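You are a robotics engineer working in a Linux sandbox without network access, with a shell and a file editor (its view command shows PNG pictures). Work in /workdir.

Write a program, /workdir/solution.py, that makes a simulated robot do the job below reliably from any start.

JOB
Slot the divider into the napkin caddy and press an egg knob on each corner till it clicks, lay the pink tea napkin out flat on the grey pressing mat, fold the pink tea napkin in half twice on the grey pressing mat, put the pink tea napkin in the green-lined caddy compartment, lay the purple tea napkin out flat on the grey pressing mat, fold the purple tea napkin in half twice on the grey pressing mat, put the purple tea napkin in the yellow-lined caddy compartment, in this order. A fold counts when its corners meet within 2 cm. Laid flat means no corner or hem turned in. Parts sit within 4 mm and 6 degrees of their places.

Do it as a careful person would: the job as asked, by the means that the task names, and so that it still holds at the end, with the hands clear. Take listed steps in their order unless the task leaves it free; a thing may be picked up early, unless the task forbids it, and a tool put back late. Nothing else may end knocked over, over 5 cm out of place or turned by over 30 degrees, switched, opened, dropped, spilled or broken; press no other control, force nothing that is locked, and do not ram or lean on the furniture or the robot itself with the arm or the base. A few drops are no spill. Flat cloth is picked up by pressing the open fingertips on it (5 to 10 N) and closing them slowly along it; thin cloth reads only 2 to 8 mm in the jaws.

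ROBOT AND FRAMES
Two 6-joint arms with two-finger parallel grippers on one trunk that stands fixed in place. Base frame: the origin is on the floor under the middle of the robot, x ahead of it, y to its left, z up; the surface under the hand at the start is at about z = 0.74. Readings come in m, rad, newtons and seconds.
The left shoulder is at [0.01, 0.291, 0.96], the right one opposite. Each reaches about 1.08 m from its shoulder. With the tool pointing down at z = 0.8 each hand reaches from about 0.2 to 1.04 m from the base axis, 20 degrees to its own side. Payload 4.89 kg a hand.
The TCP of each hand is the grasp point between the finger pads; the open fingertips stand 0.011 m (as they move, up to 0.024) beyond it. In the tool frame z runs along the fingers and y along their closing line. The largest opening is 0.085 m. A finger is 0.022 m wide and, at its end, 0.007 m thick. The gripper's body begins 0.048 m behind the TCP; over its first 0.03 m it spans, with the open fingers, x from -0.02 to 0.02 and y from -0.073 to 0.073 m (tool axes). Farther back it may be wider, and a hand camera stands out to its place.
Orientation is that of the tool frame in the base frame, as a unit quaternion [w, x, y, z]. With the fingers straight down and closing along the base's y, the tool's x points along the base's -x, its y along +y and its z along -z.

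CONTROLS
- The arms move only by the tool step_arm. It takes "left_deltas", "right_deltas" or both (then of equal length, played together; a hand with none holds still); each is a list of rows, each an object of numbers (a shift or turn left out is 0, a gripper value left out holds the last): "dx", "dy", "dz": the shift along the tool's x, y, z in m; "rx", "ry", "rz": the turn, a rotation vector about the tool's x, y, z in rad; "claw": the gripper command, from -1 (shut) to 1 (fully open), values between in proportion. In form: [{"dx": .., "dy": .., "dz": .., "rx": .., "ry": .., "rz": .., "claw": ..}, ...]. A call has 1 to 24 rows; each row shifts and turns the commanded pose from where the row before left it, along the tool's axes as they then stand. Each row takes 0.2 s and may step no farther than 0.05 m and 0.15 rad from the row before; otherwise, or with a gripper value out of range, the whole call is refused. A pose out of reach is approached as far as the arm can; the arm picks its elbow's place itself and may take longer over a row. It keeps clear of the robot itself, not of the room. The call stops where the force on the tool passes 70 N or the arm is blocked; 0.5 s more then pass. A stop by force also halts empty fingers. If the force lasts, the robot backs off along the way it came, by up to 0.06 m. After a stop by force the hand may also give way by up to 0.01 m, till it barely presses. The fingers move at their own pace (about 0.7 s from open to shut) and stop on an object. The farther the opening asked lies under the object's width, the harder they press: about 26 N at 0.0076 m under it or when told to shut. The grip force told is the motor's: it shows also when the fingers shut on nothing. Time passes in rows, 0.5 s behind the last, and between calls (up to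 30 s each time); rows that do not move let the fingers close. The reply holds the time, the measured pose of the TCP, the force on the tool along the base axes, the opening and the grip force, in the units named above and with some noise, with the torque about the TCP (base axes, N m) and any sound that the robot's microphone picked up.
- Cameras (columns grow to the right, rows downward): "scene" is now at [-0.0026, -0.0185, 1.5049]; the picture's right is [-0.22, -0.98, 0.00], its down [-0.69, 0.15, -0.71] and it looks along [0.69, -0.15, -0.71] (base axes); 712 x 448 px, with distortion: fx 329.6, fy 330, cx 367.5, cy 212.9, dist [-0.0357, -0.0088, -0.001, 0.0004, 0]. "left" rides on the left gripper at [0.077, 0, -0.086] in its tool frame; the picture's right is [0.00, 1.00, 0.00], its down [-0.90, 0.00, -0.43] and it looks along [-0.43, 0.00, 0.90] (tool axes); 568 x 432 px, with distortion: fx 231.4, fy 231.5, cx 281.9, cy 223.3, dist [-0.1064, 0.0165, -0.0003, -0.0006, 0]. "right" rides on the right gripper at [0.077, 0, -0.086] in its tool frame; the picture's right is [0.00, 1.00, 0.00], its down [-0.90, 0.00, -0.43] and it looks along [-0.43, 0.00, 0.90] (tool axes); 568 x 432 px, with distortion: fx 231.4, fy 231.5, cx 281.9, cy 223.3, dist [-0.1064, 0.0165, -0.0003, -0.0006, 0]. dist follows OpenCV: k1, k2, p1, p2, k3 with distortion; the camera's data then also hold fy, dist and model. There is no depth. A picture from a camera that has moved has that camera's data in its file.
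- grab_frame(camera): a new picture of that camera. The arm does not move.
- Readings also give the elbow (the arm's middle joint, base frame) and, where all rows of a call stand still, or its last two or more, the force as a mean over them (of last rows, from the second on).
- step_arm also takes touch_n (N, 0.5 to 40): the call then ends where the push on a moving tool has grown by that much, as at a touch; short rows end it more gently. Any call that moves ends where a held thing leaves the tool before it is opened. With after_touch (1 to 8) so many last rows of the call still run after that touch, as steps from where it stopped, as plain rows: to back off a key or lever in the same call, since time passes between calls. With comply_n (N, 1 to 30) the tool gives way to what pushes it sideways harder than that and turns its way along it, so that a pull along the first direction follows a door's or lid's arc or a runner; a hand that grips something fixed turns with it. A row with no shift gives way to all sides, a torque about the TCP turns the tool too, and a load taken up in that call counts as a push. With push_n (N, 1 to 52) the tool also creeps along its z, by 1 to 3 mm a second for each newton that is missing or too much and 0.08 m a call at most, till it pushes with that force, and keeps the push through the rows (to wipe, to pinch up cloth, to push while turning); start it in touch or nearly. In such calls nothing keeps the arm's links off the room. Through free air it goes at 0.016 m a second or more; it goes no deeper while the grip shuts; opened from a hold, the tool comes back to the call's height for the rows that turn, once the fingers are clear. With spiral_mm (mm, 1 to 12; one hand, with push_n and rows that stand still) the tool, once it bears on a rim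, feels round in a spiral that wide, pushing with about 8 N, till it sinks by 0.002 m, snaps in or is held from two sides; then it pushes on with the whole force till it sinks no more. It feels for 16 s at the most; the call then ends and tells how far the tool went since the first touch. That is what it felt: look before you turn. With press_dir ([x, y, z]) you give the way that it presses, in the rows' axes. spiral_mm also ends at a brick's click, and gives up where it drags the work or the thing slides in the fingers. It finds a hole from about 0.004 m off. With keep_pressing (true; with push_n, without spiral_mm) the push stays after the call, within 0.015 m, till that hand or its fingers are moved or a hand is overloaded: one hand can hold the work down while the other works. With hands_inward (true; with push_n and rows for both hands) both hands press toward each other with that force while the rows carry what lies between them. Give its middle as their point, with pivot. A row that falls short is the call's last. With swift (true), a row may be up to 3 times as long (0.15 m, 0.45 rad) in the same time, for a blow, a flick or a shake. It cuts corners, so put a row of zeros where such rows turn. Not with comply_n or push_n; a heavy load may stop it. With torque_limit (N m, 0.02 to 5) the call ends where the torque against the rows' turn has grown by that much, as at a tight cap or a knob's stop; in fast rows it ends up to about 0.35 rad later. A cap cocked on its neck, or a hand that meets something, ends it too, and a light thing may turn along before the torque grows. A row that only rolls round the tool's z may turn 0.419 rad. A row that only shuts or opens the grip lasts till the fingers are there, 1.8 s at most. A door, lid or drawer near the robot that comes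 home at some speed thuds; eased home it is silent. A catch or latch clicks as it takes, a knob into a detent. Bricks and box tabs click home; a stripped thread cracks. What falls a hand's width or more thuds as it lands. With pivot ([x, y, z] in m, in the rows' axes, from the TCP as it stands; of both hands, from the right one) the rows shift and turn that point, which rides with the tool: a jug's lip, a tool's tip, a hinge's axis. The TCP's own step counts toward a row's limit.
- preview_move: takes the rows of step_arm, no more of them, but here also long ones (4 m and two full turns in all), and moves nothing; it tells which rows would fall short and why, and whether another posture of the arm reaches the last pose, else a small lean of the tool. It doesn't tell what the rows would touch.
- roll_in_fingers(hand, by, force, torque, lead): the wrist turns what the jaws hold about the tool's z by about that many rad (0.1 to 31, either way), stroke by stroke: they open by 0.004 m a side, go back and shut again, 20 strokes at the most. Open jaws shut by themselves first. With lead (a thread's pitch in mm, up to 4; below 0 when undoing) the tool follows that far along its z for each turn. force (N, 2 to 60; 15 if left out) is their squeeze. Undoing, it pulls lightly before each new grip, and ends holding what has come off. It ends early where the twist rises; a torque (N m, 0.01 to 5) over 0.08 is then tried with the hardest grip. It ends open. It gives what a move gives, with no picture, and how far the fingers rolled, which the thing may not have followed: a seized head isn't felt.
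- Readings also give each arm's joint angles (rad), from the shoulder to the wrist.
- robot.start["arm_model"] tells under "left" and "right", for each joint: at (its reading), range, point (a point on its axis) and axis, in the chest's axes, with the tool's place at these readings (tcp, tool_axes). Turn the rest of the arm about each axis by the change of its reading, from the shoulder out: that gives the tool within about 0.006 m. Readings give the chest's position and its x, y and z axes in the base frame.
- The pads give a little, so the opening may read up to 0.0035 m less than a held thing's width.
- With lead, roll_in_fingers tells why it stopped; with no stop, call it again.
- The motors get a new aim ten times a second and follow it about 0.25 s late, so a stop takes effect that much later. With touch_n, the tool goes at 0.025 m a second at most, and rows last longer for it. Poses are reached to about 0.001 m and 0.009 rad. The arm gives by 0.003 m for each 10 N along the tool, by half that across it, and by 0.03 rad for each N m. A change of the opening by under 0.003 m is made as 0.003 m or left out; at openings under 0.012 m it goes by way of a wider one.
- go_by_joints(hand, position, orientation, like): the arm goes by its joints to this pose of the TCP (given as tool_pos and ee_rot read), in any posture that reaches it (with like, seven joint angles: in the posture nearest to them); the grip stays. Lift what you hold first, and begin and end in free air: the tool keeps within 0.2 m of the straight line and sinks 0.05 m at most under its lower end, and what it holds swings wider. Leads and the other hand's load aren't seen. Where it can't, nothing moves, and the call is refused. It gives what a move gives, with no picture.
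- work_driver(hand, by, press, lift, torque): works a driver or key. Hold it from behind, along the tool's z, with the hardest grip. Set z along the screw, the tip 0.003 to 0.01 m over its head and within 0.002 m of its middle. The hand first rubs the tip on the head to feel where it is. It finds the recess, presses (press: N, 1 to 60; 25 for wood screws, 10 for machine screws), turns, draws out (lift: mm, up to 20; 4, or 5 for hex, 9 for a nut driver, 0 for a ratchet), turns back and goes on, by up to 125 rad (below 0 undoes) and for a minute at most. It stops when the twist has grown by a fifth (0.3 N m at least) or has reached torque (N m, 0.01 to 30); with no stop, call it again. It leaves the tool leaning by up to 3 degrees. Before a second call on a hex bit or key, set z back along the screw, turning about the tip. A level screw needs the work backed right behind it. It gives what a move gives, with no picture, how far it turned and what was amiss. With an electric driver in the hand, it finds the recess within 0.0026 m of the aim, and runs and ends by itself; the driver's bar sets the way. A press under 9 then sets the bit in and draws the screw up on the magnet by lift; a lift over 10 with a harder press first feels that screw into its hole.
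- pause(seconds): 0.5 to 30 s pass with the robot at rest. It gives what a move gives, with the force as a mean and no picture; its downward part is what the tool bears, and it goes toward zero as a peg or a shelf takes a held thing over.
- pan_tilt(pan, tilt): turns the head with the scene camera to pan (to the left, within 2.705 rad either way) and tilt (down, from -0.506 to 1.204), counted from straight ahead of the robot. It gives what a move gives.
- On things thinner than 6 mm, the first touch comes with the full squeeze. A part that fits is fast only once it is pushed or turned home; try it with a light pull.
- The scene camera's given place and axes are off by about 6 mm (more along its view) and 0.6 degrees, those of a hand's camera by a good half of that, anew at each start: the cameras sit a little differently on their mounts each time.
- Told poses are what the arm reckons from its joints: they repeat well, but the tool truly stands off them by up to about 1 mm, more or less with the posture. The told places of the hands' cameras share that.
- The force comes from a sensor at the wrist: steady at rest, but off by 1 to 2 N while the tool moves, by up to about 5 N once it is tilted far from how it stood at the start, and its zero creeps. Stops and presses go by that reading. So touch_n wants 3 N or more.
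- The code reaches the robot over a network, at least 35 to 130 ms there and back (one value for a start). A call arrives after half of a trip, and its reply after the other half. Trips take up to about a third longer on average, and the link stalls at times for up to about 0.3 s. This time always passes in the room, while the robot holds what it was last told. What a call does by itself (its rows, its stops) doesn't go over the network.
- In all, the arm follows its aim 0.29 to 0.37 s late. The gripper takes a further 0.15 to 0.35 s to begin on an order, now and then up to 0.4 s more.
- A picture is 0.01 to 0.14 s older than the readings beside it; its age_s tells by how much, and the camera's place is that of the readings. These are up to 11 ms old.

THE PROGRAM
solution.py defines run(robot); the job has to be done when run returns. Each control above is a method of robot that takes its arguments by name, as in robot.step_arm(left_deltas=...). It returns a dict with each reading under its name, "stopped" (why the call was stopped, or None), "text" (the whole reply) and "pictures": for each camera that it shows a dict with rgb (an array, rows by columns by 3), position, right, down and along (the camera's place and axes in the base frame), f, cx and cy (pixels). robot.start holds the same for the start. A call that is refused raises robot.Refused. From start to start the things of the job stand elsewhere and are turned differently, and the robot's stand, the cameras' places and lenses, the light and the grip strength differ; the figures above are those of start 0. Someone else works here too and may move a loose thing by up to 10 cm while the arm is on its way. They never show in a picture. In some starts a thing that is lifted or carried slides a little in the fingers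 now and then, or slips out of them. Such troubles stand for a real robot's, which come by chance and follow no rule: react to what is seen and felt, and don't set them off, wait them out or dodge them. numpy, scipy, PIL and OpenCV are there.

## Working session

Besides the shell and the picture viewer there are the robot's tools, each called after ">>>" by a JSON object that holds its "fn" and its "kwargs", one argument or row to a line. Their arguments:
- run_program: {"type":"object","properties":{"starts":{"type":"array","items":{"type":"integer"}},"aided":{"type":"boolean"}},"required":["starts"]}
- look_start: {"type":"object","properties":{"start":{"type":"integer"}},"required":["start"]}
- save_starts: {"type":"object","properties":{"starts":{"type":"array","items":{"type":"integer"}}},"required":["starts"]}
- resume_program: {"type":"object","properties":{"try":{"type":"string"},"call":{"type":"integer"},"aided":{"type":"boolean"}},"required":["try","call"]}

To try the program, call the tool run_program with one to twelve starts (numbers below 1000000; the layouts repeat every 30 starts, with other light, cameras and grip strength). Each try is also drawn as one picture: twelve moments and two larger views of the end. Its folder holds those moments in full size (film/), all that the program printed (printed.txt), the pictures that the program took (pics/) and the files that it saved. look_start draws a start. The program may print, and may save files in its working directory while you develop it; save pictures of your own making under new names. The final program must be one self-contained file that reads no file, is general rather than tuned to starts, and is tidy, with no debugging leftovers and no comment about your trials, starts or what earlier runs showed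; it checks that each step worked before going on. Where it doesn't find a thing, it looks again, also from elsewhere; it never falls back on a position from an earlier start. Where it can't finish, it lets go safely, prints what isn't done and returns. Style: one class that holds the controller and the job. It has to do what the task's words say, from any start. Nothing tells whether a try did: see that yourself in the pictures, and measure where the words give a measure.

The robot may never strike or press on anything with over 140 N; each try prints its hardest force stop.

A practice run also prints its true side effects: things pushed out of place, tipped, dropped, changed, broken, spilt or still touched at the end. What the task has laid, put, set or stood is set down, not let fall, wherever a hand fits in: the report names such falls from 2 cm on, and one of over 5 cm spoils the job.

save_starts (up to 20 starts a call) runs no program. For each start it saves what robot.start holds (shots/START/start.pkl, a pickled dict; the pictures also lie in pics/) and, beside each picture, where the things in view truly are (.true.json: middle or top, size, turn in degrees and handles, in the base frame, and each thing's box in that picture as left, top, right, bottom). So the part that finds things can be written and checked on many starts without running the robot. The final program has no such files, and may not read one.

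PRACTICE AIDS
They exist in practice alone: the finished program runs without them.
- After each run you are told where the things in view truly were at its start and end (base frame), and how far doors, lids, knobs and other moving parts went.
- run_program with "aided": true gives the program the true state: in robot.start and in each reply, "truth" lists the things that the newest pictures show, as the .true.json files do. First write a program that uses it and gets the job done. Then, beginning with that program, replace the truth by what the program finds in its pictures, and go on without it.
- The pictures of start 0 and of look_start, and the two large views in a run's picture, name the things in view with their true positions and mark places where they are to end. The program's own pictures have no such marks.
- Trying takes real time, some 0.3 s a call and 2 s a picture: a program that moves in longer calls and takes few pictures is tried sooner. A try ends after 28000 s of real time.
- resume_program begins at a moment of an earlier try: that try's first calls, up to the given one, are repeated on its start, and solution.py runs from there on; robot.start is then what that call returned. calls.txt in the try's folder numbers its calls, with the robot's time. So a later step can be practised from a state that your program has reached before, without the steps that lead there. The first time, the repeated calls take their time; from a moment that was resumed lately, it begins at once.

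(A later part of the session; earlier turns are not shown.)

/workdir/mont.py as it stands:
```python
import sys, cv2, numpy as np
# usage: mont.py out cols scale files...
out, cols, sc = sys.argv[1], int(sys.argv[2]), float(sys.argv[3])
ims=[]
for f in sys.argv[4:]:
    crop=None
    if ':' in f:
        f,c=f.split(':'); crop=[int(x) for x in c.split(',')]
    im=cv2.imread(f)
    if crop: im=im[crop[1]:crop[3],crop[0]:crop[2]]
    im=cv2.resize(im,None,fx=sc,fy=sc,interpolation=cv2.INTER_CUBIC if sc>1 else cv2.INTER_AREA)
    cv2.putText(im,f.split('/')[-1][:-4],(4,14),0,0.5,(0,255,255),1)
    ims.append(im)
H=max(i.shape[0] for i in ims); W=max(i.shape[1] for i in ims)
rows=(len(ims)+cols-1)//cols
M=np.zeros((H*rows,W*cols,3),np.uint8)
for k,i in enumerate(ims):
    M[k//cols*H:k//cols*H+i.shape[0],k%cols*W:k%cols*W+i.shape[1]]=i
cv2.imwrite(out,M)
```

>>> {"fn": "resume_program", "kwargs": {
  "try": "017_start7",
  "call": 160,
  "aided": true
}}

```text
start 7: the program ran to its end; ended at 351 s after 56 calls; force stops 0; side effects: none; picture: runs/020_start7/film.png
truly, at the start (base frame, m): napkin caddy middle [0.704, -0.407, 0.76], turned 103.0 degrees; caddy divider middle [0.697, -0.124, 0.771], turned -79.0 degrees; egg knob middle [0.781, -0.016, 0.76], turned -84.0 degrees; egg knob middle [0.523, 0.014, 0.76], turned 85.0 degrees; egg knob middle [0.519, -0.042, 0.76], turned 164.0 degrees; egg knob middle [0.612, -0.158, 0.76], turned -159.0 degrees; tea napkin middle [0.534, 0.286, 0.762], its own corners [[0.551, 0.381, 0.741], [0.557, 0.276, 0.74], [0.502, 0.181, 0.741], [0.556, 0.292, 0.795]], 18% lying open; grey pressing mat top [0.653, -0.058, 0.745], turned -90.0 degrees; green-lined caddy compartment top [0.798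, -0.385, 0.748], turned 103.0 degrees; tea napkin middle [0.823, 0.264, 0.755], its own corners [[0.704, 0.305, 0.751], [0.734, 0.247, 0.747], [0.946, 0.23, 0.741], [0.855, 0.38, 0.744]], 30% lying open; yellow-lined caddy compartment top [0.611, -0.429, 0.748], turned 103.0 degrees
truly, at the end (base frame, m): napkin caddy middle [0.705, -0.407, 0.76], turned 103.0 degrees; caddy divider middle [0.705, -0.408, 0.778], turned -77.0 degrees; egg knob middle [0.533, -0.534, 0.788], turned -138.0 degrees; egg knob middle [0.915, -0.444, 0.788], turned 43.0 degrees; egg knob middle [0.876, -0.281, 0.788], turned 142.0 degrees; egg knob middle [0.495, -0.37, 0.788], turned 170.0 degrees; tea napkin middle [0.693, -0.047, 0.751], its own corners [[0.759, -0.239, 0.761], [0.573, -0.062, 0.746], [0.785, 0.12, 0.747], [0.566, -0.048, 0.746]], 41% lying open; grey pressing mat top [0.653, -0.058, 0.745], turned -90.0 degrees; green-lined caddy compartment top [0.798, -0.385, 0.748], turned 103.0 degrees; tea napkin middle [0.823, 0.264, 0.755], its own corners [[0.704, 0.305, 0.751], [0.734, 0.247, 0.747], [0.946, 0.23, 0.741], [0.855, 0.38, 0.744]], 30% lying open; yellow-lined caddy compartment top [0.611, -0.429, 0.748], turned 103.0 degrees
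```

```bash
cd /workdir; d=$(ls -d runs/* | tail -1); cut -c1-180 $d/log.txt; python3 mont.py tmp/a.png 6 1.15 $(ls $d/pics/*left.png | tail -15 | sed 's/$/:180,140,390,330/')
```

```text
  . t=266.5/3 n16 r 0.4586 -0.5590 1.0778 f+0.0-0.4+0.0 o85.1 g0  
w44 roll 0.04 f7: z 0.7693->0.7708 fz 7 dt 6.7 open 1.8 -> 0.0 moment [-0.02, 0.04, 0.02] corner z [0.76  0.75  0.749 0.75 ]
    after [ 0.574 -0.053  0.75   0.574 -0.049  0.75 ]
w44 roll 0.08 f7: z 0.7696->0.7703 fz 7 dt 7.3 open 3.2 -> 2.4 moment [0.02, 0.06, 0.02] corner z [0.756 0.785 0.749 0.779]
    after [ 0.57  -0.056  0.748  0.569 -0.05   0.75 ]
w44 roll 0.00 f7: z 0.7685->0.7707 fz 8 dt 2.7 open 0.0 -> 0.0 moment [0.06, -0.04, 0.01] corner z [0.757 0.748 0.749 0.75 ]
    after [ 0.57  -0.056  0.748  0.569 -0.05   0.75 ]
w44 roll 0.16 f7: z 0.7709->0.7705 fz 6 dt 3.3 open 2.4 -> 2.4 moment [0.12, 0.04, 0.05] corner z [0.757 0.746 0.746 0.746]
    after [ 0.57  -0.055  0.748  0.566 -0.042  0.746]
w44 roll 0.06 f14: z 0.7681->0.7703 fz 14 dt 7.4 open 3.8 -> 2.8 moment [-0.16, 0.28, 0.0] corner z [0.76  0.746 0.747 0.746]
    after [ 0.573 -0.062  0.746  0.566 -0.048  0.746]
```

View /workdir/tmp/a.png

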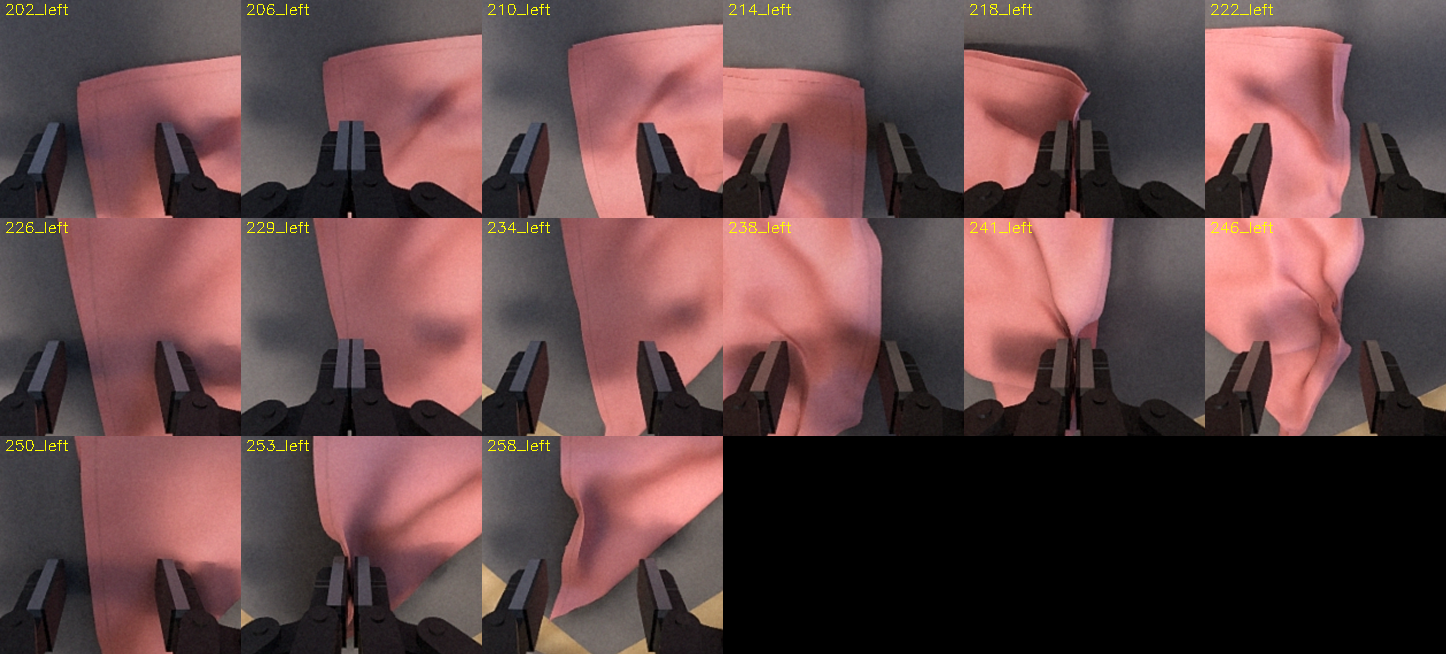

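```bash
cd /workdir && ls && wc -l src/* && cat src/00_head.py src/10_motion.py
```

```text
__pycache__
build.sh
cal.py
cam.py
col.py
dev.py
devlib.py
e1.py
e2.py
e3.py
e4.py
e5.py
e6.py
fake.py
lg.sh
mkcal.py
mont.py
off.py
pics
runs
shots
solution.py
src
start0
t1.py
t2.py
t3.py
tmp
truth.py
   64 src/00_head.py
  167 src/10_motion.py
  209 src/20_camera.py
  111 src/30_survey.py
  240 src/40_assembly.py
   91 src/50_cloth.py
    3 src/99_run.py
  885 total
"""Assemble the napkin caddy, then flatten, fold and stow two tea napkins.

A hand's pose is (x, y, z, yaw, lean, roll): yaw turns the downward tool about
the vertical, lean tips the fingers away from the camera's side, and roll tips
them along their closing line. A frame is (x, y, yaw) on the table.
"""
import cv2
import numpy as np
from scipy.optimize import least_squares
from scipy.spatial.transform import Rotation

HANDS = ("left", "right")
SIDE = {"left": 1.0, "right": -1.0}

# Arm and gripper geometry (m).
SHOULDER = (0.06, 0.42, 0.96)
ARM_SPAN, ARM_OFFSET, WRIST_LINK, TOOL_LENGTH = 0.809, 0.134, 0.1, 0.242
HAND_CAMERA = np.array([0.077, 0.0, -0.086])
JAW = 0.085
OPEN_TIP, TIP = 0.011, 0.0245  # the fingertips beyond the TCP, open and shut

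# The things of the job (m).
TABLE_Z, MAT_Z, MAT_HALF = 0.740, 0.745, 0.19
RIM_Z, LINING_Z, PEG_Z = 0.773, 0.748, 0.7765
CADDY_HALF = (0.206, 0.098)
PEG = (0.196, 0.085)
COMPARTMENT = 0.096
DIVIDER_HALF, DIVIDER_THICK, DIVIDER_Z, DIVIDER_TOP = 0.098, 0.010, 0.772, 0.797
SLOT_RISE = 0.007  # from the mat up to the slots' floor
EGG_Z, EGG_RISE = 0.760, 0.028  # an egg's middle on the mat, and from there up to a peg
EGG_HOLD = 0.015  # the TCP above a held egg's middle
NAPKIN = 0.30

# Colours as (tint, warmth) against the mat's grey: least and most of each.
COLOURS = {
    "wood": ((-0.32, -0.07), (0.22, 0.70)),
    "grey": ((-0.12, 0.12), (-0.25, 0.18)),
    "green": ((-1.30, -0.45), (-0.20, 0.50)),
    "yellow": ((-1.50, -0.42), (0.62, 2.00)),
    "brown": ((-0.10, 0.25), (0.36, 1.30)),
    "blue": ((-0.40, 0.08), (-1.30, -0.32)),
    "pink": ((0.21, 2.00), (0.02, 2.00)),
    "purple": ((0.25, 2.00), (-0.90, 0.12)),
}


class Job:
    """The controller and the job."""

    class Stuck(Exception):
        """A step cannot be finished."""

    def __init__(self, robot):
        self.robot = robot
        self.reading = robot.start
        self.aim, self.pose = {}, {}
        for hand in HANDS:
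            self.pose[hand] = np.zeros(6)
            self.resync(hand)
        self.mount = {camera: np.zeros(6) for camera in ("scene",) + HANDS}
        self.grey = {camera: np.array([0.05, 0.15]) for camera in self.mount}
        self.heard = set()
        self.table = self.mat = self.caddy = None

    # ------------------------------------------------------------ geometry

    @staticmethod
    def wrap(angle, period=2 * np.pi):
        return (angle + period / 2) % period - period / 2

    @staticmethod
    def heading(angle):
        return np.array([np.cos(angle), np.sin(angle)])

    @staticmethod
    def bearing(vector):
        return float(np.arctan2(vector[1], vector[0]))

    @staticmethod
    def unit(vector):
        return vector / max(np.linalg.norm(vector), 1e-9)

    @staticmethod
    def across(vector):
        return np.array([-vector[1], vector[0]])

    @staticmethod
    def rotation(yaw, lean, roll=0.0):
        return Rotation.from_euler("ZXY", [yaw, roll, np.pi - lean])

    @staticmethod
    def posed(place, z, yaw, lean=0.0, roll=0.0):
        return np.array([place[0], place[1], z, yaw, lean, roll])

    @staticmethod
    def raised(pose, dz):
        return pose + [0, 0, dz, 0, 0, 0]

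    def placed(self, frame, points):
        """Points given in a frame (x, y, yaw) on the table, in the base frame."""
        points = np.array(points, float)
        along = self.heading(frame[2])
        points[..., :2] = frame[:2] + points[..., :1] * along + points[..., 1:2] * self.across(along)
        return points

    def outward(self, hand, point):
        """Bearing of the arm's plane when the hand stands over a point."""
        offset = np.asarray(point[:2]) - [SHOULDER[0], SIDE[hand] * SHOULDER[1]]
        return self.bearing(offset) + SIDE[hand] * np.arcsin(min(ARM_OFFSET / np.linalg.norm(offset), 1.0))

    def reachable(self, hand, pose):
        tool = self.rotation(*pose[3:]).apply([0, 0, 1.0])
        wrist = np.asarray(pose[:3]) - TOOL_LENGTH * tool
        plane = self.outward(hand, wrist)
        normal = np.append(self.across(self.heading(plane)), 0.0)
        link = np.cross(tool, normal)
        if np.linalg.norm(link) < 0.5 or abs(pose[3] - plane) > 2.9:
            return False
        shoulder = np.array(SHOULDER) * [1, SIDE[hand], 1]
        span = wrist - WRIST_LINK * self.unit(link) + SIDE[hand] * ARM_OFFSET * normal - shoulder
        return 0.2 < np.linalg.norm(span) < ARM_SPAN

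    def within_reach(self, hand, pose):
        """The pose, drawn toward the shoulder as far as it needs."""
        pose = np.array(pose, float)
        for _ in range(60):
            if self.reachable(hand, pose):
                break
            pose[:2] -= 0.01 * self.heading(self.outward(hand, pose))
        return pose

    # -------------------------------------------------------------- motion

    def measured(self, hand):
        w, x, y, z = self.reading[hand + "_ee_rot"]
        return np.array(self.reading[hand + "_tool_pos"]), Rotation.from_quat([x, y, z, w])

    def height(self, hand):
        return self.reading[hand + "_tool_pos"][2]

    def opening(self, hand):
        return self.reading[hand + "_opening"]

    def resync(self, hand):
        """Take the commanded pose to be the measured one."""
        position, rotation = self.aim[hand] = self.measured(hand)
        closing, tool = rotation.apply([[0, 1.0, 0], [0, 0, 1.0]])
        yaw = self.bearing(closing) - np.pi / 2
        yaw = self.pose[hand][3] + self.wrap(yaw - self.pose[hand][3])
        roll = np.arcsin(closing[2])
        lean = np.arctan2(tool[:2] @ self.heading(yaw), -tool[2] / np.cos(roll))
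        self.pose[hand] = np.array([*position, yaw, lean, roll])

    def move(self, paths, jaws=None, step=0.048, rest=0, **options):
        """Take each hand through its poses, in step with the other; True if all rows ran."""
        paths = {hand: np.vstack([self.pose[hand], path]) for hand, path in paths.items()}
        legs = np.array([np.diff(path, axis=0) for path in paths.values()])
        counts = np.maximum(np.linalg.norm(legs[..., :3], axis=2) / step,
                            np.linalg.norm(legs[..., 3:], axis=2) / 0.135).max(axis=0)
        counts = np.maximum(np.ceil(counts - 1e-6), 1).astype(int)
        stations = {}
        for hand, path in paths.items():
            parts = [np.linspace(a, b, n + 1)[1:] for a, b, n in zip(path, path[1:], counts)]
            stations[hand] = np.vstack(parts + [path[-1]] * rest)
        total = counts.sum() + rest
        for first in range(0, total, 24):
            if not self.play({hand: rows[first:first + 24] for hand, rows in stations.items()}, jaws, options):
                return False
        return True

    def play(self, stations, jaws, options):
        """One step_arm call with a row for each station; jaws is one width or one a row."""
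        deltas = {}
        for hand, poses in stations.items():
            rows = deltas[hand + "_deltas"] = []
            for index, pose in enumerate(poses):
                position, rotation = self.aim[hand]
                self.aim[hand] = (pose[:3], self.rotation(*pose[3:]))
                shift = rotation.inv().apply(pose[:3] - position)
                turn = (rotation.inv() * self.aim[hand][1]).as_rotvec()
                rows.append(dict(zip(("dx", "dy", "dz", "rx", "ry", "rz"), map(float, [*shift, *turn]))))
                if jaws is not None:
                    width = np.broadcast_to(jaws, len(poses))[index]
                    rows[-1]["claw"] = float(np.clip(2 * width / JAW - 1, -1, 1))
            self.pose[hand] = np.array(poses[-1])
        self.reading = self.robot.step_arm(**deltas, **options)
        self.heard.update(sound for sound in ("snap",) if sound in self.reading["text"])
        whole = not self.reading["stopped"] and "out of reach" not in self.reading["text"]
        for hand in stations:
            astray = np.linalg.norm(self.measured(hand)[0] - self.aim[hand][0]) > 0.004
            free = np.linalg.norm(self.reading[hand + "_ft_force"]) < 5.0
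            if not whole or (astray and free):
                self.resync(hand)
        return whole

    def arrive(self, hand, pose, jaws=None):
        """Go to a pose and take out what the readings show to be left over."""
        pose = np.array(pose, float)
        self.move({hand: [pose]}, jaws, rest=1)
        for _ in range(3):
            position, rotation = self.measured(hand)
            turn = (rotation.inv() * self.rotation(*pose[3:])).magnitude()
            if np.linalg.norm(position[:2] - pose[:2]) < 0.0005 and turn < 0.007:
                break
            self.aim[hand] = ((position + pose[:3]) / 2, rotation)
            self.move({hand: [pose]}, rest=1)

    def shifted(self, hand, dz):
        return self.raised(self.pose[hand], dz)

    def set_jaws(self, hands, width):
        self.move({hand: [self.pose[hand]] for hand in hands}, width)

    def travel(self, goals, jaws=None, clearance=0.90):
        """Go to poses by way of a height that clears everything on the table."""
        paths = {}
        for hand, goal in goals.items():
            start, over = self.pose[hand].copy(), np.array(goal, float)
            start[2], over[2] = max(start[2], clearance), max(over[2], clearance)
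            paths[hand] = [self.within_reach(hand, start), self.within_reach(hand, over), goal]
        return self.move(paths, jaws, rest=1)

    def parking(self, hand):
        return self.posed((0.46, SIDE[hand] * 0.56), 1.08, 0.0)

    def park(self, hands=HANDS):
        away = {hand: self.parking(hand) for hand in hands
                if np.linalg.norm(self.pose[hand] - self.parking(hand)) > 0.02}
        if away:
            self.travel(away)
```

```bash
cd /workdir && cat src/20_camera.py src/30_survey.py src/50_cloth.py src/99_run.py
```

```text
    # ------------------------------------------------------------- cameras

    def shoot(self, camera):
        picture = dict(self.robot.grab_frame(camera=camera)["pictures"][camera], name=camera)
        if camera in HANDS:
            picture.update(jaws=self.opening(camera), tool=self.measured(camera))
        return picture

    def viewpoint(self, hand, target, height, yaw):
        """A pose from which the hand's camera sees a point clear of the fingers."""
        for back in np.arange(0.0, 0.5, 0.01):
            offset = back * self.heading(self.outward(hand, target))
            lean = np.arctan2(offset @ self.heading(yaw), height) - 0.14
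            lens = np.append(np.asarray(target[:2]) - offset, MAT_Z + height)
            pose = np.array([*(lens - self.rotation(yaw, lean).apply(HAND_CAMERA)), yaw, lean, 0.0])
            if self.reachable(hand, pose):
                break
        return pose

    def look(self, hand, target, height, yaw):
        empty = self.reading[hand + "_gripper_force"] < 1.0
        self.travel({hand: self.viewpoint(hand, target, height, yaw)}, JAW if empty else None, 0.86)
        return self.shoot(hand)

    def lens(self, picture):
        """The camera's place and axes (rows: right, down, along), with its mount's error taken out."""
        axes = np.array([picture["right"], picture["down"], picture["along"]])
        error = self.mount[picture["name"]]
        return picture["position"] + error[:3] @ axes, Rotation.from_rotvec(error[3:]).as_matrix() @ axes

    def project(self, picture, points):
        """Pixels of points in the base frame; those outside the lens's field get (-1, -1)."""
        position, axes = self.lens(picture)
        local = (np.asarray(points) - position) @ axes.T
        x, y = (local[..., i] / np.maximum(local[..., 2], 1e-3) for i in (0, 1))
        k1, k2, p1, p2, k3 = picture["dist"]
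        r2 = x * x + y * y
        gain = 1 + r2 * (k1 + r2 * (k2 + r2 * k3))
        u = picture["f"] * (x * gain + 2 * p1 * x * y + p2 * (r2 + 2 * x * x)) + picture["cx"]
        v = picture["fy"] * (y * gain + 2 * p2 * x * y + p1 * (r2 + 2 * y * y)) + picture["cy"]
        return np.where((r2 < 3.2)[..., None], np.stack([u, v], axis=-1), -1.0)

    def rays(self, picture, pixels):
        matrix = np.array([[picture["f"], 0, picture["cx"]], [0, picture["fy"], picture["cy"]], [0, 0, 1.0]])
        flat = cv2.undistortPointsIter(np.reshape(pixels, (-1, 1, 2)).astype(float), matrix,
                                       np.asarray(picture["dist"], float), None, None,
                                       (cv2.TERM_CRITERIA_COUNT, 30, 0))[:, 0]
        return np.column_stack([flat, np.ones(len(flat))]) @ self.lens(picture)[1]

    def on_plane(self, picture, pixels, z):
        """Where the rays of pixels meet the level z."""
        position, rays = self.lens(picture)[0], self.rays(picture, pixels)
        return (position + rays * ((z - position[2]) / rays[:, 2:]))[:, :2].reshape(np.shape(pixels))

    def sample(self, picture, points):
        """The picture's colours at points of the base frame, and which of them are in view."""
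        pixels = self.project(picture, points).astype(np.float32)
        u, v = pixels[..., 0], pixels[..., 1]
        rows, columns = picture["rgb"].shape[:2]
        seen = (u > 1) & (u < columns - 2) & (v > 1) & (v < rows - 2)
        if picture["name"] in HANDS:
            aside, below = np.abs(u - picture["cx"]), v - picture["cy"]
            gap = 1700 * picture["jaws"] / 2 - 8
            seen &= (below < np.maximum(8, 0.75 * (aside - gap - 45))) | ((aside < gap) & (below < 120))
        return cv2.remap(picture["rgb"].astype(np.float32), u, v, cv2.INTER_LINEAR), seen

    def chroma(self, picture, rgb):
        """Tint (green to magenta) and warmth (blue to orange), which shade leaves alone."""
        red, green, blue = np.moveaxis(np.log(rgb + 4.0), -1, 0)
        return np.stack([red + blue - 2 * green, red - blue], axis=-1) - self.grey[picture["name"]]

    def overhead(self, picture, centre, half, z, cell):
        """The picture redrawn as a map of the level z: rows run along y, columns along x."""
        steps = np.arange(-round(half / cell), round(half / cell) + 1) * cell
        x, y = np.meshgrid(centre[0] + steps, centre[1] + steps)
        rgb, seen = self.sample(picture, np.stack([x, y, np.full_like(x, z)], axis=-1))
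        rgb = cv2.GaussianBlur(rgb, (0, 0), 0.8)
        return dict(rgb=rgb, chroma=self.chroma(picture, rgb), seen=seen, cell=cell,
                    xy=np.stack([x, y], axis=-1))

    @staticmethod
    def coloured(view, colour):
        low, high = np.array(COLOURS[colour]).T
        within = np.all((view["chroma"] > low) & (view["chroma"] < high), axis=-1)
        return within & view["seen"] & (view["rgb"].max(axis=-1) > 45)

    @staticmethod
    def inside(view, polygon, margin=0.0):
        """The part of a map that lies in a polygon, grown or shrunk by a margin."""
        mask = np.zeros(view["seen"].shape, np.uint8)
        corners = [np.round((polygon - view["xy"][0, 0]) / view["cell"]).astype(np.int32)]
        cv2.fillPoly(mask, corners, 1)
        if margin:
            cv2.polylines(mask, corners, True, int(margin > 0), max(round(2 * abs(margin) / view["cell"]), 1))
        return mask > 0

    @staticmethod
    def blobs(view, mask, least, smooth=0.0):
        """Connected patches of at least that area and thicker than smooth, largest first."""
        size = 2 * int(smooth / view["cell"] / 2) + 1
        kernel = cv2.getStructuringElement(cv2.MORPH_ELLIPSE, (size, size))
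        mask = cv2.morphologyEx(mask.astype(np.uint8), cv2.MORPH_OPEN, kernel)
        count, labels, stats, _ = cv2.connectedComponentsWithStats(mask)
        areas = stats[:, cv2.CC_STAT_AREA] * view["cell"] ** 2
        return [labels == i for i in sorted(range(1, count), key=lambda i: -areas[i]) if areas[i] >= least]

    @staticmethod
    def hull(points):
        return cv2.convexHull(np.asarray(points, np.float32))[:, 0].astype(float)

    @staticmethod
    def box(points):
        """Middle, half sides (the longer first) and bearing of the smallest box round points."""
        centre, size, angle = cv2.minAreaRect(np.asarray(points, np.float32))
        return np.array(centre), np.sort(size)[::-1] / 2, np.radians(angle + 90 * (size[0] < size[1]))

    # ------------------------------------------------- fitting to outlines

    @staticmethod
    def rectangle(centre, half, low, high, weights):
        """Edges of a rectangle: ends, outward normal, the level that shows from outside and from
        inside, and the mix of red, green and blue that rises outward across them."""
        edges = []
        for normal in np.array([[1.0, 0], [0, 1], [-1, 0], [0, -1]]):
            middle, run = centre + normal * half, normal[::-1] * np.maximum(np.array(half) - 0.015, 0.003)
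            edges.append((middle - run, middle + run, normal, low, high, np.array(weights, float)))
        return edges

    def edge_marks(self, picture, frame, edges, reach):
        """Pixels at which the picture shows the edges of a thing that stands near frame."""
        steps = np.linspace(-reach, reach, 41)
        eye = self.lens(picture)[0][:2] - frame[:2]
        eye = np.array([eye @ self.heading(frame[2]), eye @ self.across(self.heading(frame[2]))])
        marks = []
        for start, end, normal, outer, inner, weights in edges:
            z = outer if (eye - start) @ normal > 0 else inner
            local = np.linspace(start, end, 30)[:, None] + steps[:, None] * normal
            points = self.placed(frame, np.concatenate([local, np.full(local.shape[:2] + (1,), z)], axis=-1))
            rgb, seen = self.sample(picture, points)
            profile = cv2.GaussianBlur((rgb @ weights).astype(np.float32), (0, 0), 1.5, sigmaY=0.01)
            slope = np.gradient(profile, axis=1)
            rows, peak = np.arange(len(slope)), slope[:, 3:-3].argmax(axis=1) + 3
            left, top, right = (slope[rows, peak + i] for i in (-1, 0, 1))
            rise = profile[rows, np.minimum(peak + 6, 40)] - profile[rows, np.maximum(peak - 6, 0)]
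            good = seen.all(axis=1) & (rise > 12) & (top > left) & (top > right)
            part = 0.5 * (left - right) / np.minimum(left - 2 * top + right, -1e-6)
            found = points[rows, peak] + part[:, None] * (points[rows, peak + 1] - points[rows, peak])
            if good.sum() >= 4:
                marks.append((picture, self.project(picture, found[good]), z, normal, start @ normal))
        return marks

    def finger_marks(self, picture):
        """Pixels at which a hand's picture shows the inner edges of its two open fingertips."""
        position, rotation = picture["tool"]
        ys = np.outer([1, -1], picture["jaws"] / 2 + np.linspace(-0.012, 0.012, 81))
        points = position + rotation.apply(np.column_stack([0 * ys.ravel(), ys.ravel(), 0 * ys.ravel() + OPEN_TIP]))
        light = np.log(self.sample(picture, points.reshape(2, 81, 3))[0].sum(axis=-1) + 12)
        edge = np.gradient(cv2.GaussianBlur(light, (0, 0), 2.0, sigmaY=0.01), axis=1).argmin(axis=1)
        return self.project(picture, points.reshape(2, 81, 3)[[0, 1], edge])

    def off_middle(self, picture, pixels):
        """How far the middle between two pixels, at the fingertips, seems to lie aside of the tool's axis."""
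        position, rotation = picture["tool"]
        origin, rays = (rotation.inv().apply(part) for part in (self.lens(picture)[0] - position,
                                                                 self.rays(picture, pixels)))
        return np.mean(origin[1] + rays[:, 1] * (OPEN_TIP - origin[2]) / rays[:, 2])

    def fit(self, pictures, frame, edges, reaches, calibrate=()):
        """Refine a thing's frame, and the mounts of the cameras named, on its edges in pictures.
        Returns the frame and how many marks lie on the edges."""
        def misses(values):
            for index, camera in enumerate(calibrate):
                self.mount[camera] = values[3 + 6 * index:9 + 6 * index]
            gaps = [(self.on_plane(picture, pixels, z) - values[:2])
                    @ self.placed(np.array([0, 0, values[2]]), normal) - offset
                    for picture, pixels, z, normal, offset in marks]
            aside = np.repeat([self.off_middle(*pair) for pair in fingers], 40)
            return np.concatenate(gaps + [aside, values[3:] * 0.15, (values[:3] - frame) * 0.01]) * 1000

        fingers = [(picture, self.finger_marks(picture)) for picture in pictures if calibrate and "tool" in picture]
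        values = np.concatenate([frame] + [self.mount[camera] for camera in calibrate])
        for reach in reaches:
            marks = [mark for picture in pictures for mark in self.edge_marks(picture, values[:3], edges, reach)]
            if not marks:
                return frame, 0
            values = least_squares(misses, values, loss="soft_l1", f_scale=reach * 50, x_scale=0.01).x
        return values[:3], int(np.sum(np.abs(misses(values)[:-len(values) - 40 * len(fingers)]) < 2.0))

    def round_outline(self, picture, centre, z, radii, weights):
        """Fit an ellipse to the rim of a round thing at the level z, across which a mix of red, green
        and blue falls. Returns its middle, half axes (the longer first) and bearing, or None."""
        steps = np.linspace(*radii, 40)
        rays = self.heading(np.linspace(0, 2 * np.pi, 48, endpoint=False)).T
        for _ in range(3):
            points = centre + rays[:, None] * steps[:, None]
            rgb, _ = self.sample(picture, np.concatenate([points, np.full((48, 40, 1), z)], axis=-1))
            profile = cv2.GaussianBlur((rgb @ weights).astype(np.float32), (0, 0), 1.5, sigmaY=0.7)
            if np.median(profile[:, 0] - profile[:, -1]) < 8:
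                return None
            rim = points[np.arange(48), np.gradient(profile, axis=1).argmin(axis=1)]
            for keep in (42, 36, 36):
                middle, size, angle = cv2.fitEllipse((1000 * rim).astype(np.float32))
                local = self.placed(np.array([0, 0, -np.radians(angle)]), 1000 * rim - middle)
                rim = rim[np.argsort(np.abs(np.linalg.norm(2 * local / size, axis=1) - 1))[:keep]]
            if not np.linalg.norm(np.array(middle) / 1000 - centre) < radii[1]:
                return None
            centre = np.array(middle) / 1000
        return centre, np.sort(size)[::-1] / 2000, np.radians(angle + 90 * (size[0] < size[1]))

    # -------------------------------------------------------------- survey

    def mat_edges(self):
        return self.rectangle(np.zeros(2), (MAT_HALF, MAT_HALF), TABLE_Z, MAT_Z, (1, 0, -1))

    def caddy_edges(self):
        edges = self.rectangle(np.zeros(2), CADDY_HALF, TABLE_Z, RIM_Z, (1, 0, -1))
        for sign in (1, -1):
            lining = self.rectangle(np.array([sign * COMPARTMENT, 0]), (0.09, 0.09), RIM_Z, LINING_Z, (0, -1, 1))
            for start, end, normal, outer, inner, weights in lining:
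                on_floor = normal[0] == -sign
                edges.append((start, end, normal, inner if on_floor else outer, inner, weights))
        return edges

    def table_view(self, picture, z=MAT_Z, cell=0.003):
        return self.overhead(picture, (0.75, -0.1), 0.95, z, cell)

    def spot_table_and_mat(self, picture):
        view = self.table_view(picture, cell=0.004)
        wood = self.blobs(view, self.coloured(view, "wood") & (view["xy"][..., 0] < 1.3), 0.01, 0.02)
        if not wood:
            return False
        light = np.median(view["rgb"][wood[0]][:, 1])
        wood = [part for part in wood if np.median(view["rgb"][part][:, 1]) > 0.7 * light]
        self.table = cv2.boxPoints(cv2.minAreaRect(view["xy"][np.any(wood, axis=0)].astype(np.float32)))
        grey = self.coloured(view, "grey") & self.inside(view, self.table)
        grey = cv2.morphologyEx(grey.astype(np.uint8), cv2.MORPH_CLOSE, np.ones((3, 3), np.uint8))
        for patch in self.blobs(view, grey, 0.05, 0.035):
            centre, half, yaw = self.box(view["xy"][patch])
            if np.abs(half - MAT_HALF).max() < 0.035:
                self.mat = np.array([*centre, self.wrap(yaw, np.pi / 2)])
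                return True
        return False

    def on_mat(self, point, margin=0.0):
        return np.abs(self.placed(self.mat * [0, 0, -1], point[:2] - self.mat[:2])).max() < MAT_HALF + margin

    def balance(self, picture):
        """Take the camera's colour cast from the mat."""
        view = self.overhead(picture, self.mat, MAT_HALF - 0.02, MAT_Z, 0.005)
        if view["seen"].mean() > 0.3:
            self.grey[picture["name"]] += np.median(view["chroma"][view["seen"]], axis=0)

    def calibrate(self, pictures):
        """Place the mat and correct the cameras' mounts by its edges."""
        self.mat, _ = self.fit(pictures, self.mat, self.mat_edges(), (0.03,))
        self.mat, marks = self.fit(pictures, self.mat, self.mat_edges(), (0.018, 0.008), tuple(self.mount))
        for picture in {picture["name"]: picture for picture in pictures}.values():
            self.balance(picture)
        return marks > 40 * len(pictures)

    def survey(self):
        self.park()
        pan, tilt = self.reading["head pan, tilt"]
        for turn in (0.0, 0.3, -0.3):
            if turn:
                self.reading = self.robot.pan_tilt(pan=pan + turn, tilt=tilt)
            pictures = [self.shoot("scene")]
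            if not self.spot_table_and_mat(pictures[0]):
                continue
            for hand in HANDS:
                for swing, height in ((1.5, 0.38), (0.0, 0.30), (-1.5, 0.38)):
                    yaw = self.outward(hand, self.mat) - SIDE[hand] * swing
                    pictures.append(self.look(hand, self.mat, height, yaw))
                self.park([hand])
            if self.calibrate(pictures):
                return
        raise self.Stuck("the pressing mat was not found")

    def spot_caddy(self, picture):
        """The caddy's rough frame, with x toward the green lining."""
        view = self.table_view(picture, LINING_Z + 0.01, 0.004)
        on_table = self.inside(view, self.table)
        linings = [self.blobs(view, self.coloured(view, colour) & on_table, 0.006, 0.015)
                   for colour in ("green", "yellow")]
        if not all(linings):
            return None
        green, yellow = (view["xy"][found[0]].mean(axis=0) for found in linings)
        return np.array([*(green + yellow) / 2, self.bearing(green - yellow)])

    def views_of_table(self):
        """Pictures that cover the table between them, taken one by one as they are asked for."""
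        self.park()
        yield self.shoot("scene")
        for hand, aside in (("right", 0.0), ("right", -0.36), ("left", 0.34)):
            self.park([other for other in HANDS if other != hand])
            for ahead in (0.0, 0.22):
                target = self.mat[:2] + [ahead, aside]
                yield self.look(hand, target, 0.38, self.outward(hand, target))

    def locate_caddy(self):
        """Measure the caddy's frame from above, wherever it is now; returns the picture."""
        def guesses():
            if self.caddy is not None:
                yield self.caddy
            yield from map(self.spot_caddy, self.views_of_table())

        for guess in guesses():
            for _ in range(0 if guess is None else 2):
                self.park(["left"])
                picture = self.look("right", guess, 0.30, self.wrap(guess[2], np.pi) + np.pi / 2)
                rough = self.spot_caddy(picture)
                if rough is None:
                    break
                frame, marks = self.fit([picture], rough, self.caddy_edges(), (0.025, 0.01, 0.005))
                if marks > 130 and np.linalg.norm(frame[:2] - guess[:2]) < 0.04:
                    self.caddy = frame
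                    return picture
                guess = rough
        raise self.Stuck("the caddy was not found")

    # ------------------------------------------------------- seeing napkins

    def napkin_outline(self, picture, colour):
        """A napkin's outline in a picture, anticlockwise, and whether all of it is in view; or None."""
        view = self.table_view(picture, cell=0.004)
        patches = self.blobs(view, self.coloured(view, colour) & self.inside(view, self.table, -0.01), 0.004, 0.012)
        if not patches:
            return None
        view = self.overhead(picture, view["xy"][patches[0]].mean(axis=0), 0.3, MAT_Z, 0.001)
        patches = self.blobs(view, self.coloured(view, colour) & self.inside(view, self.table, 0.01), 0.003, 0.003)
        if not patches:
            return None
        patch = patches[0].astype(np.uint8)
        contour = cv2.findContours(patch, cv2.RETR_EXTERNAL, cv2.CHAIN_APPROX_NONE)[0][0][::-1, 0]
        whole = view["seen"][cv2.dilate(patch, np.ones((7, 7), np.uint8)) > 0].all()
        return view["xy"][contour[:, 1], contour[:, 0]], whole

    def see_napkin(self, colour, near):
        """A napkin's whole outline from above."""
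        def guesses():
            yield near
            for picture in self.views_of_table():
                found = self.napkin_outline(picture, colour)
                yield found and self.box(found[0])[0]

        for guess in guesses():
            for height in () if guess is None else (0.42, 0.5, 0.58):
                hand = "left" if guess[1] > -0.05 else "right"
                self.park([other for other in HANDS if other != hand])
                found = self.napkin_outline(self.look(hand, guess, height, self.outward(hand, guess)), colour)
                if found is None:
                    break
                if found[1]:
                    return found[0]
                guess = self.box(found[0])[0]
        raise self.Stuck(f"the {colour} napkin was not found")

    def vertices(self, outline, tolerance=0.005):
        """The outline's bends: their places, inner angles and outward bisectors."""
        points = cv2.approxPolyDP(outline.astype(np.float32), tolerance, True)[:, 0].astype(float)
        while True:
            ahead = np.roll(points, -1, axis=0) - points
            bearings = np.arctan2(ahead[:, 1], ahead[:, 0])
            turns = self.wrap(bearings - np.roll(bearings, 1))
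            slightest = np.abs(turns).argmin()
            if abs(turns[slightest]) > 0.25 or len(points) < 4:
                return points, np.pi - turns, bearings - turns / 2 - np.pi / 2
            points = np.delete(points, slightest, axis=0)

    # ----------------------------------------------------- handling napkins

    def reaching(self, hand, place, z, yaw, level=False):
        """The pose with the shut fingertips at a place, tipped outward no more than reach needs, or None.
        With level, both fingertips stay at one height."""
        turn = self.outward(hand, place) - yaw
        way = np.array([np.sign(np.cos(turn)), 0.0]) if level else self.heading(turn)
        for tilt in np.arange(0.0, 0.55 if level else 1.2, 0.05):
            pose = self.posed(place, z, yaw, *(tilt * way))
            pose[:3] -= self.rotation(*pose[3:]).apply([0, 0, TIP])
            if self.reachable(hand, pose) and self.reachable(hand, self.raised(pose, -0.01)):
                return pose
        return None

    def fingertips(self, hand):
        return self.pose[hand][:3] + self.rotation(*self.pose[hand][3:]).apply([0, 0, TIP])

    def floor(self, place):
        return MAT_Z if self.on_mat(place) else TABLE_Z

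    def pinch(self, poses, width=0.022, force=7.0):
        """Press the open fingertips on cloth and shut them along it; True if every hand got some."""
        self.travel({hand: self.raised(pose, 0.03) for hand, pose in poses.items()}, width, 0.84)
        self.move({hand: [self.raised(pose, 0.003)] for hand, pose in poses.items()}, step=0.015)
        still = {hand: [self.pose[hand]] for hand in poses}
        self.move(still, rest=1, push_n=force)
        self.move(still, [width * 0.7, width * 0.35, 0.0], rest=2, push_n=force)
        self.move({hand: [self.raised(pose, 0.012)] for hand, pose in poses.items()}, step=0.01)
        return self.holding(poses)

    def holding(self, hands):
        return all(self.opening(hand) > 0.0005 for hand in hands)

    def carry(self, tracks, step=0.03):
        """Take the fingertips through waypoints (x, y, z, yaw); True if all hands still hold their cloth."""
        paths = {hand: [self.reaching(hand, point, *point[2:]) for point in track] for hand, track in tracks.items()}
        return self.move(paths, step=step, rest=1) and self.holding(tracks)

    def release(self, hands, width=0.03):
        self.set_jaws(hands, width)
        self.move({hand: [self.within_reach(hand, self.shifted(hand, 0.06))] for hand in hands}, step=0.02)


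def run(robot):
    Job(robot).run()
```

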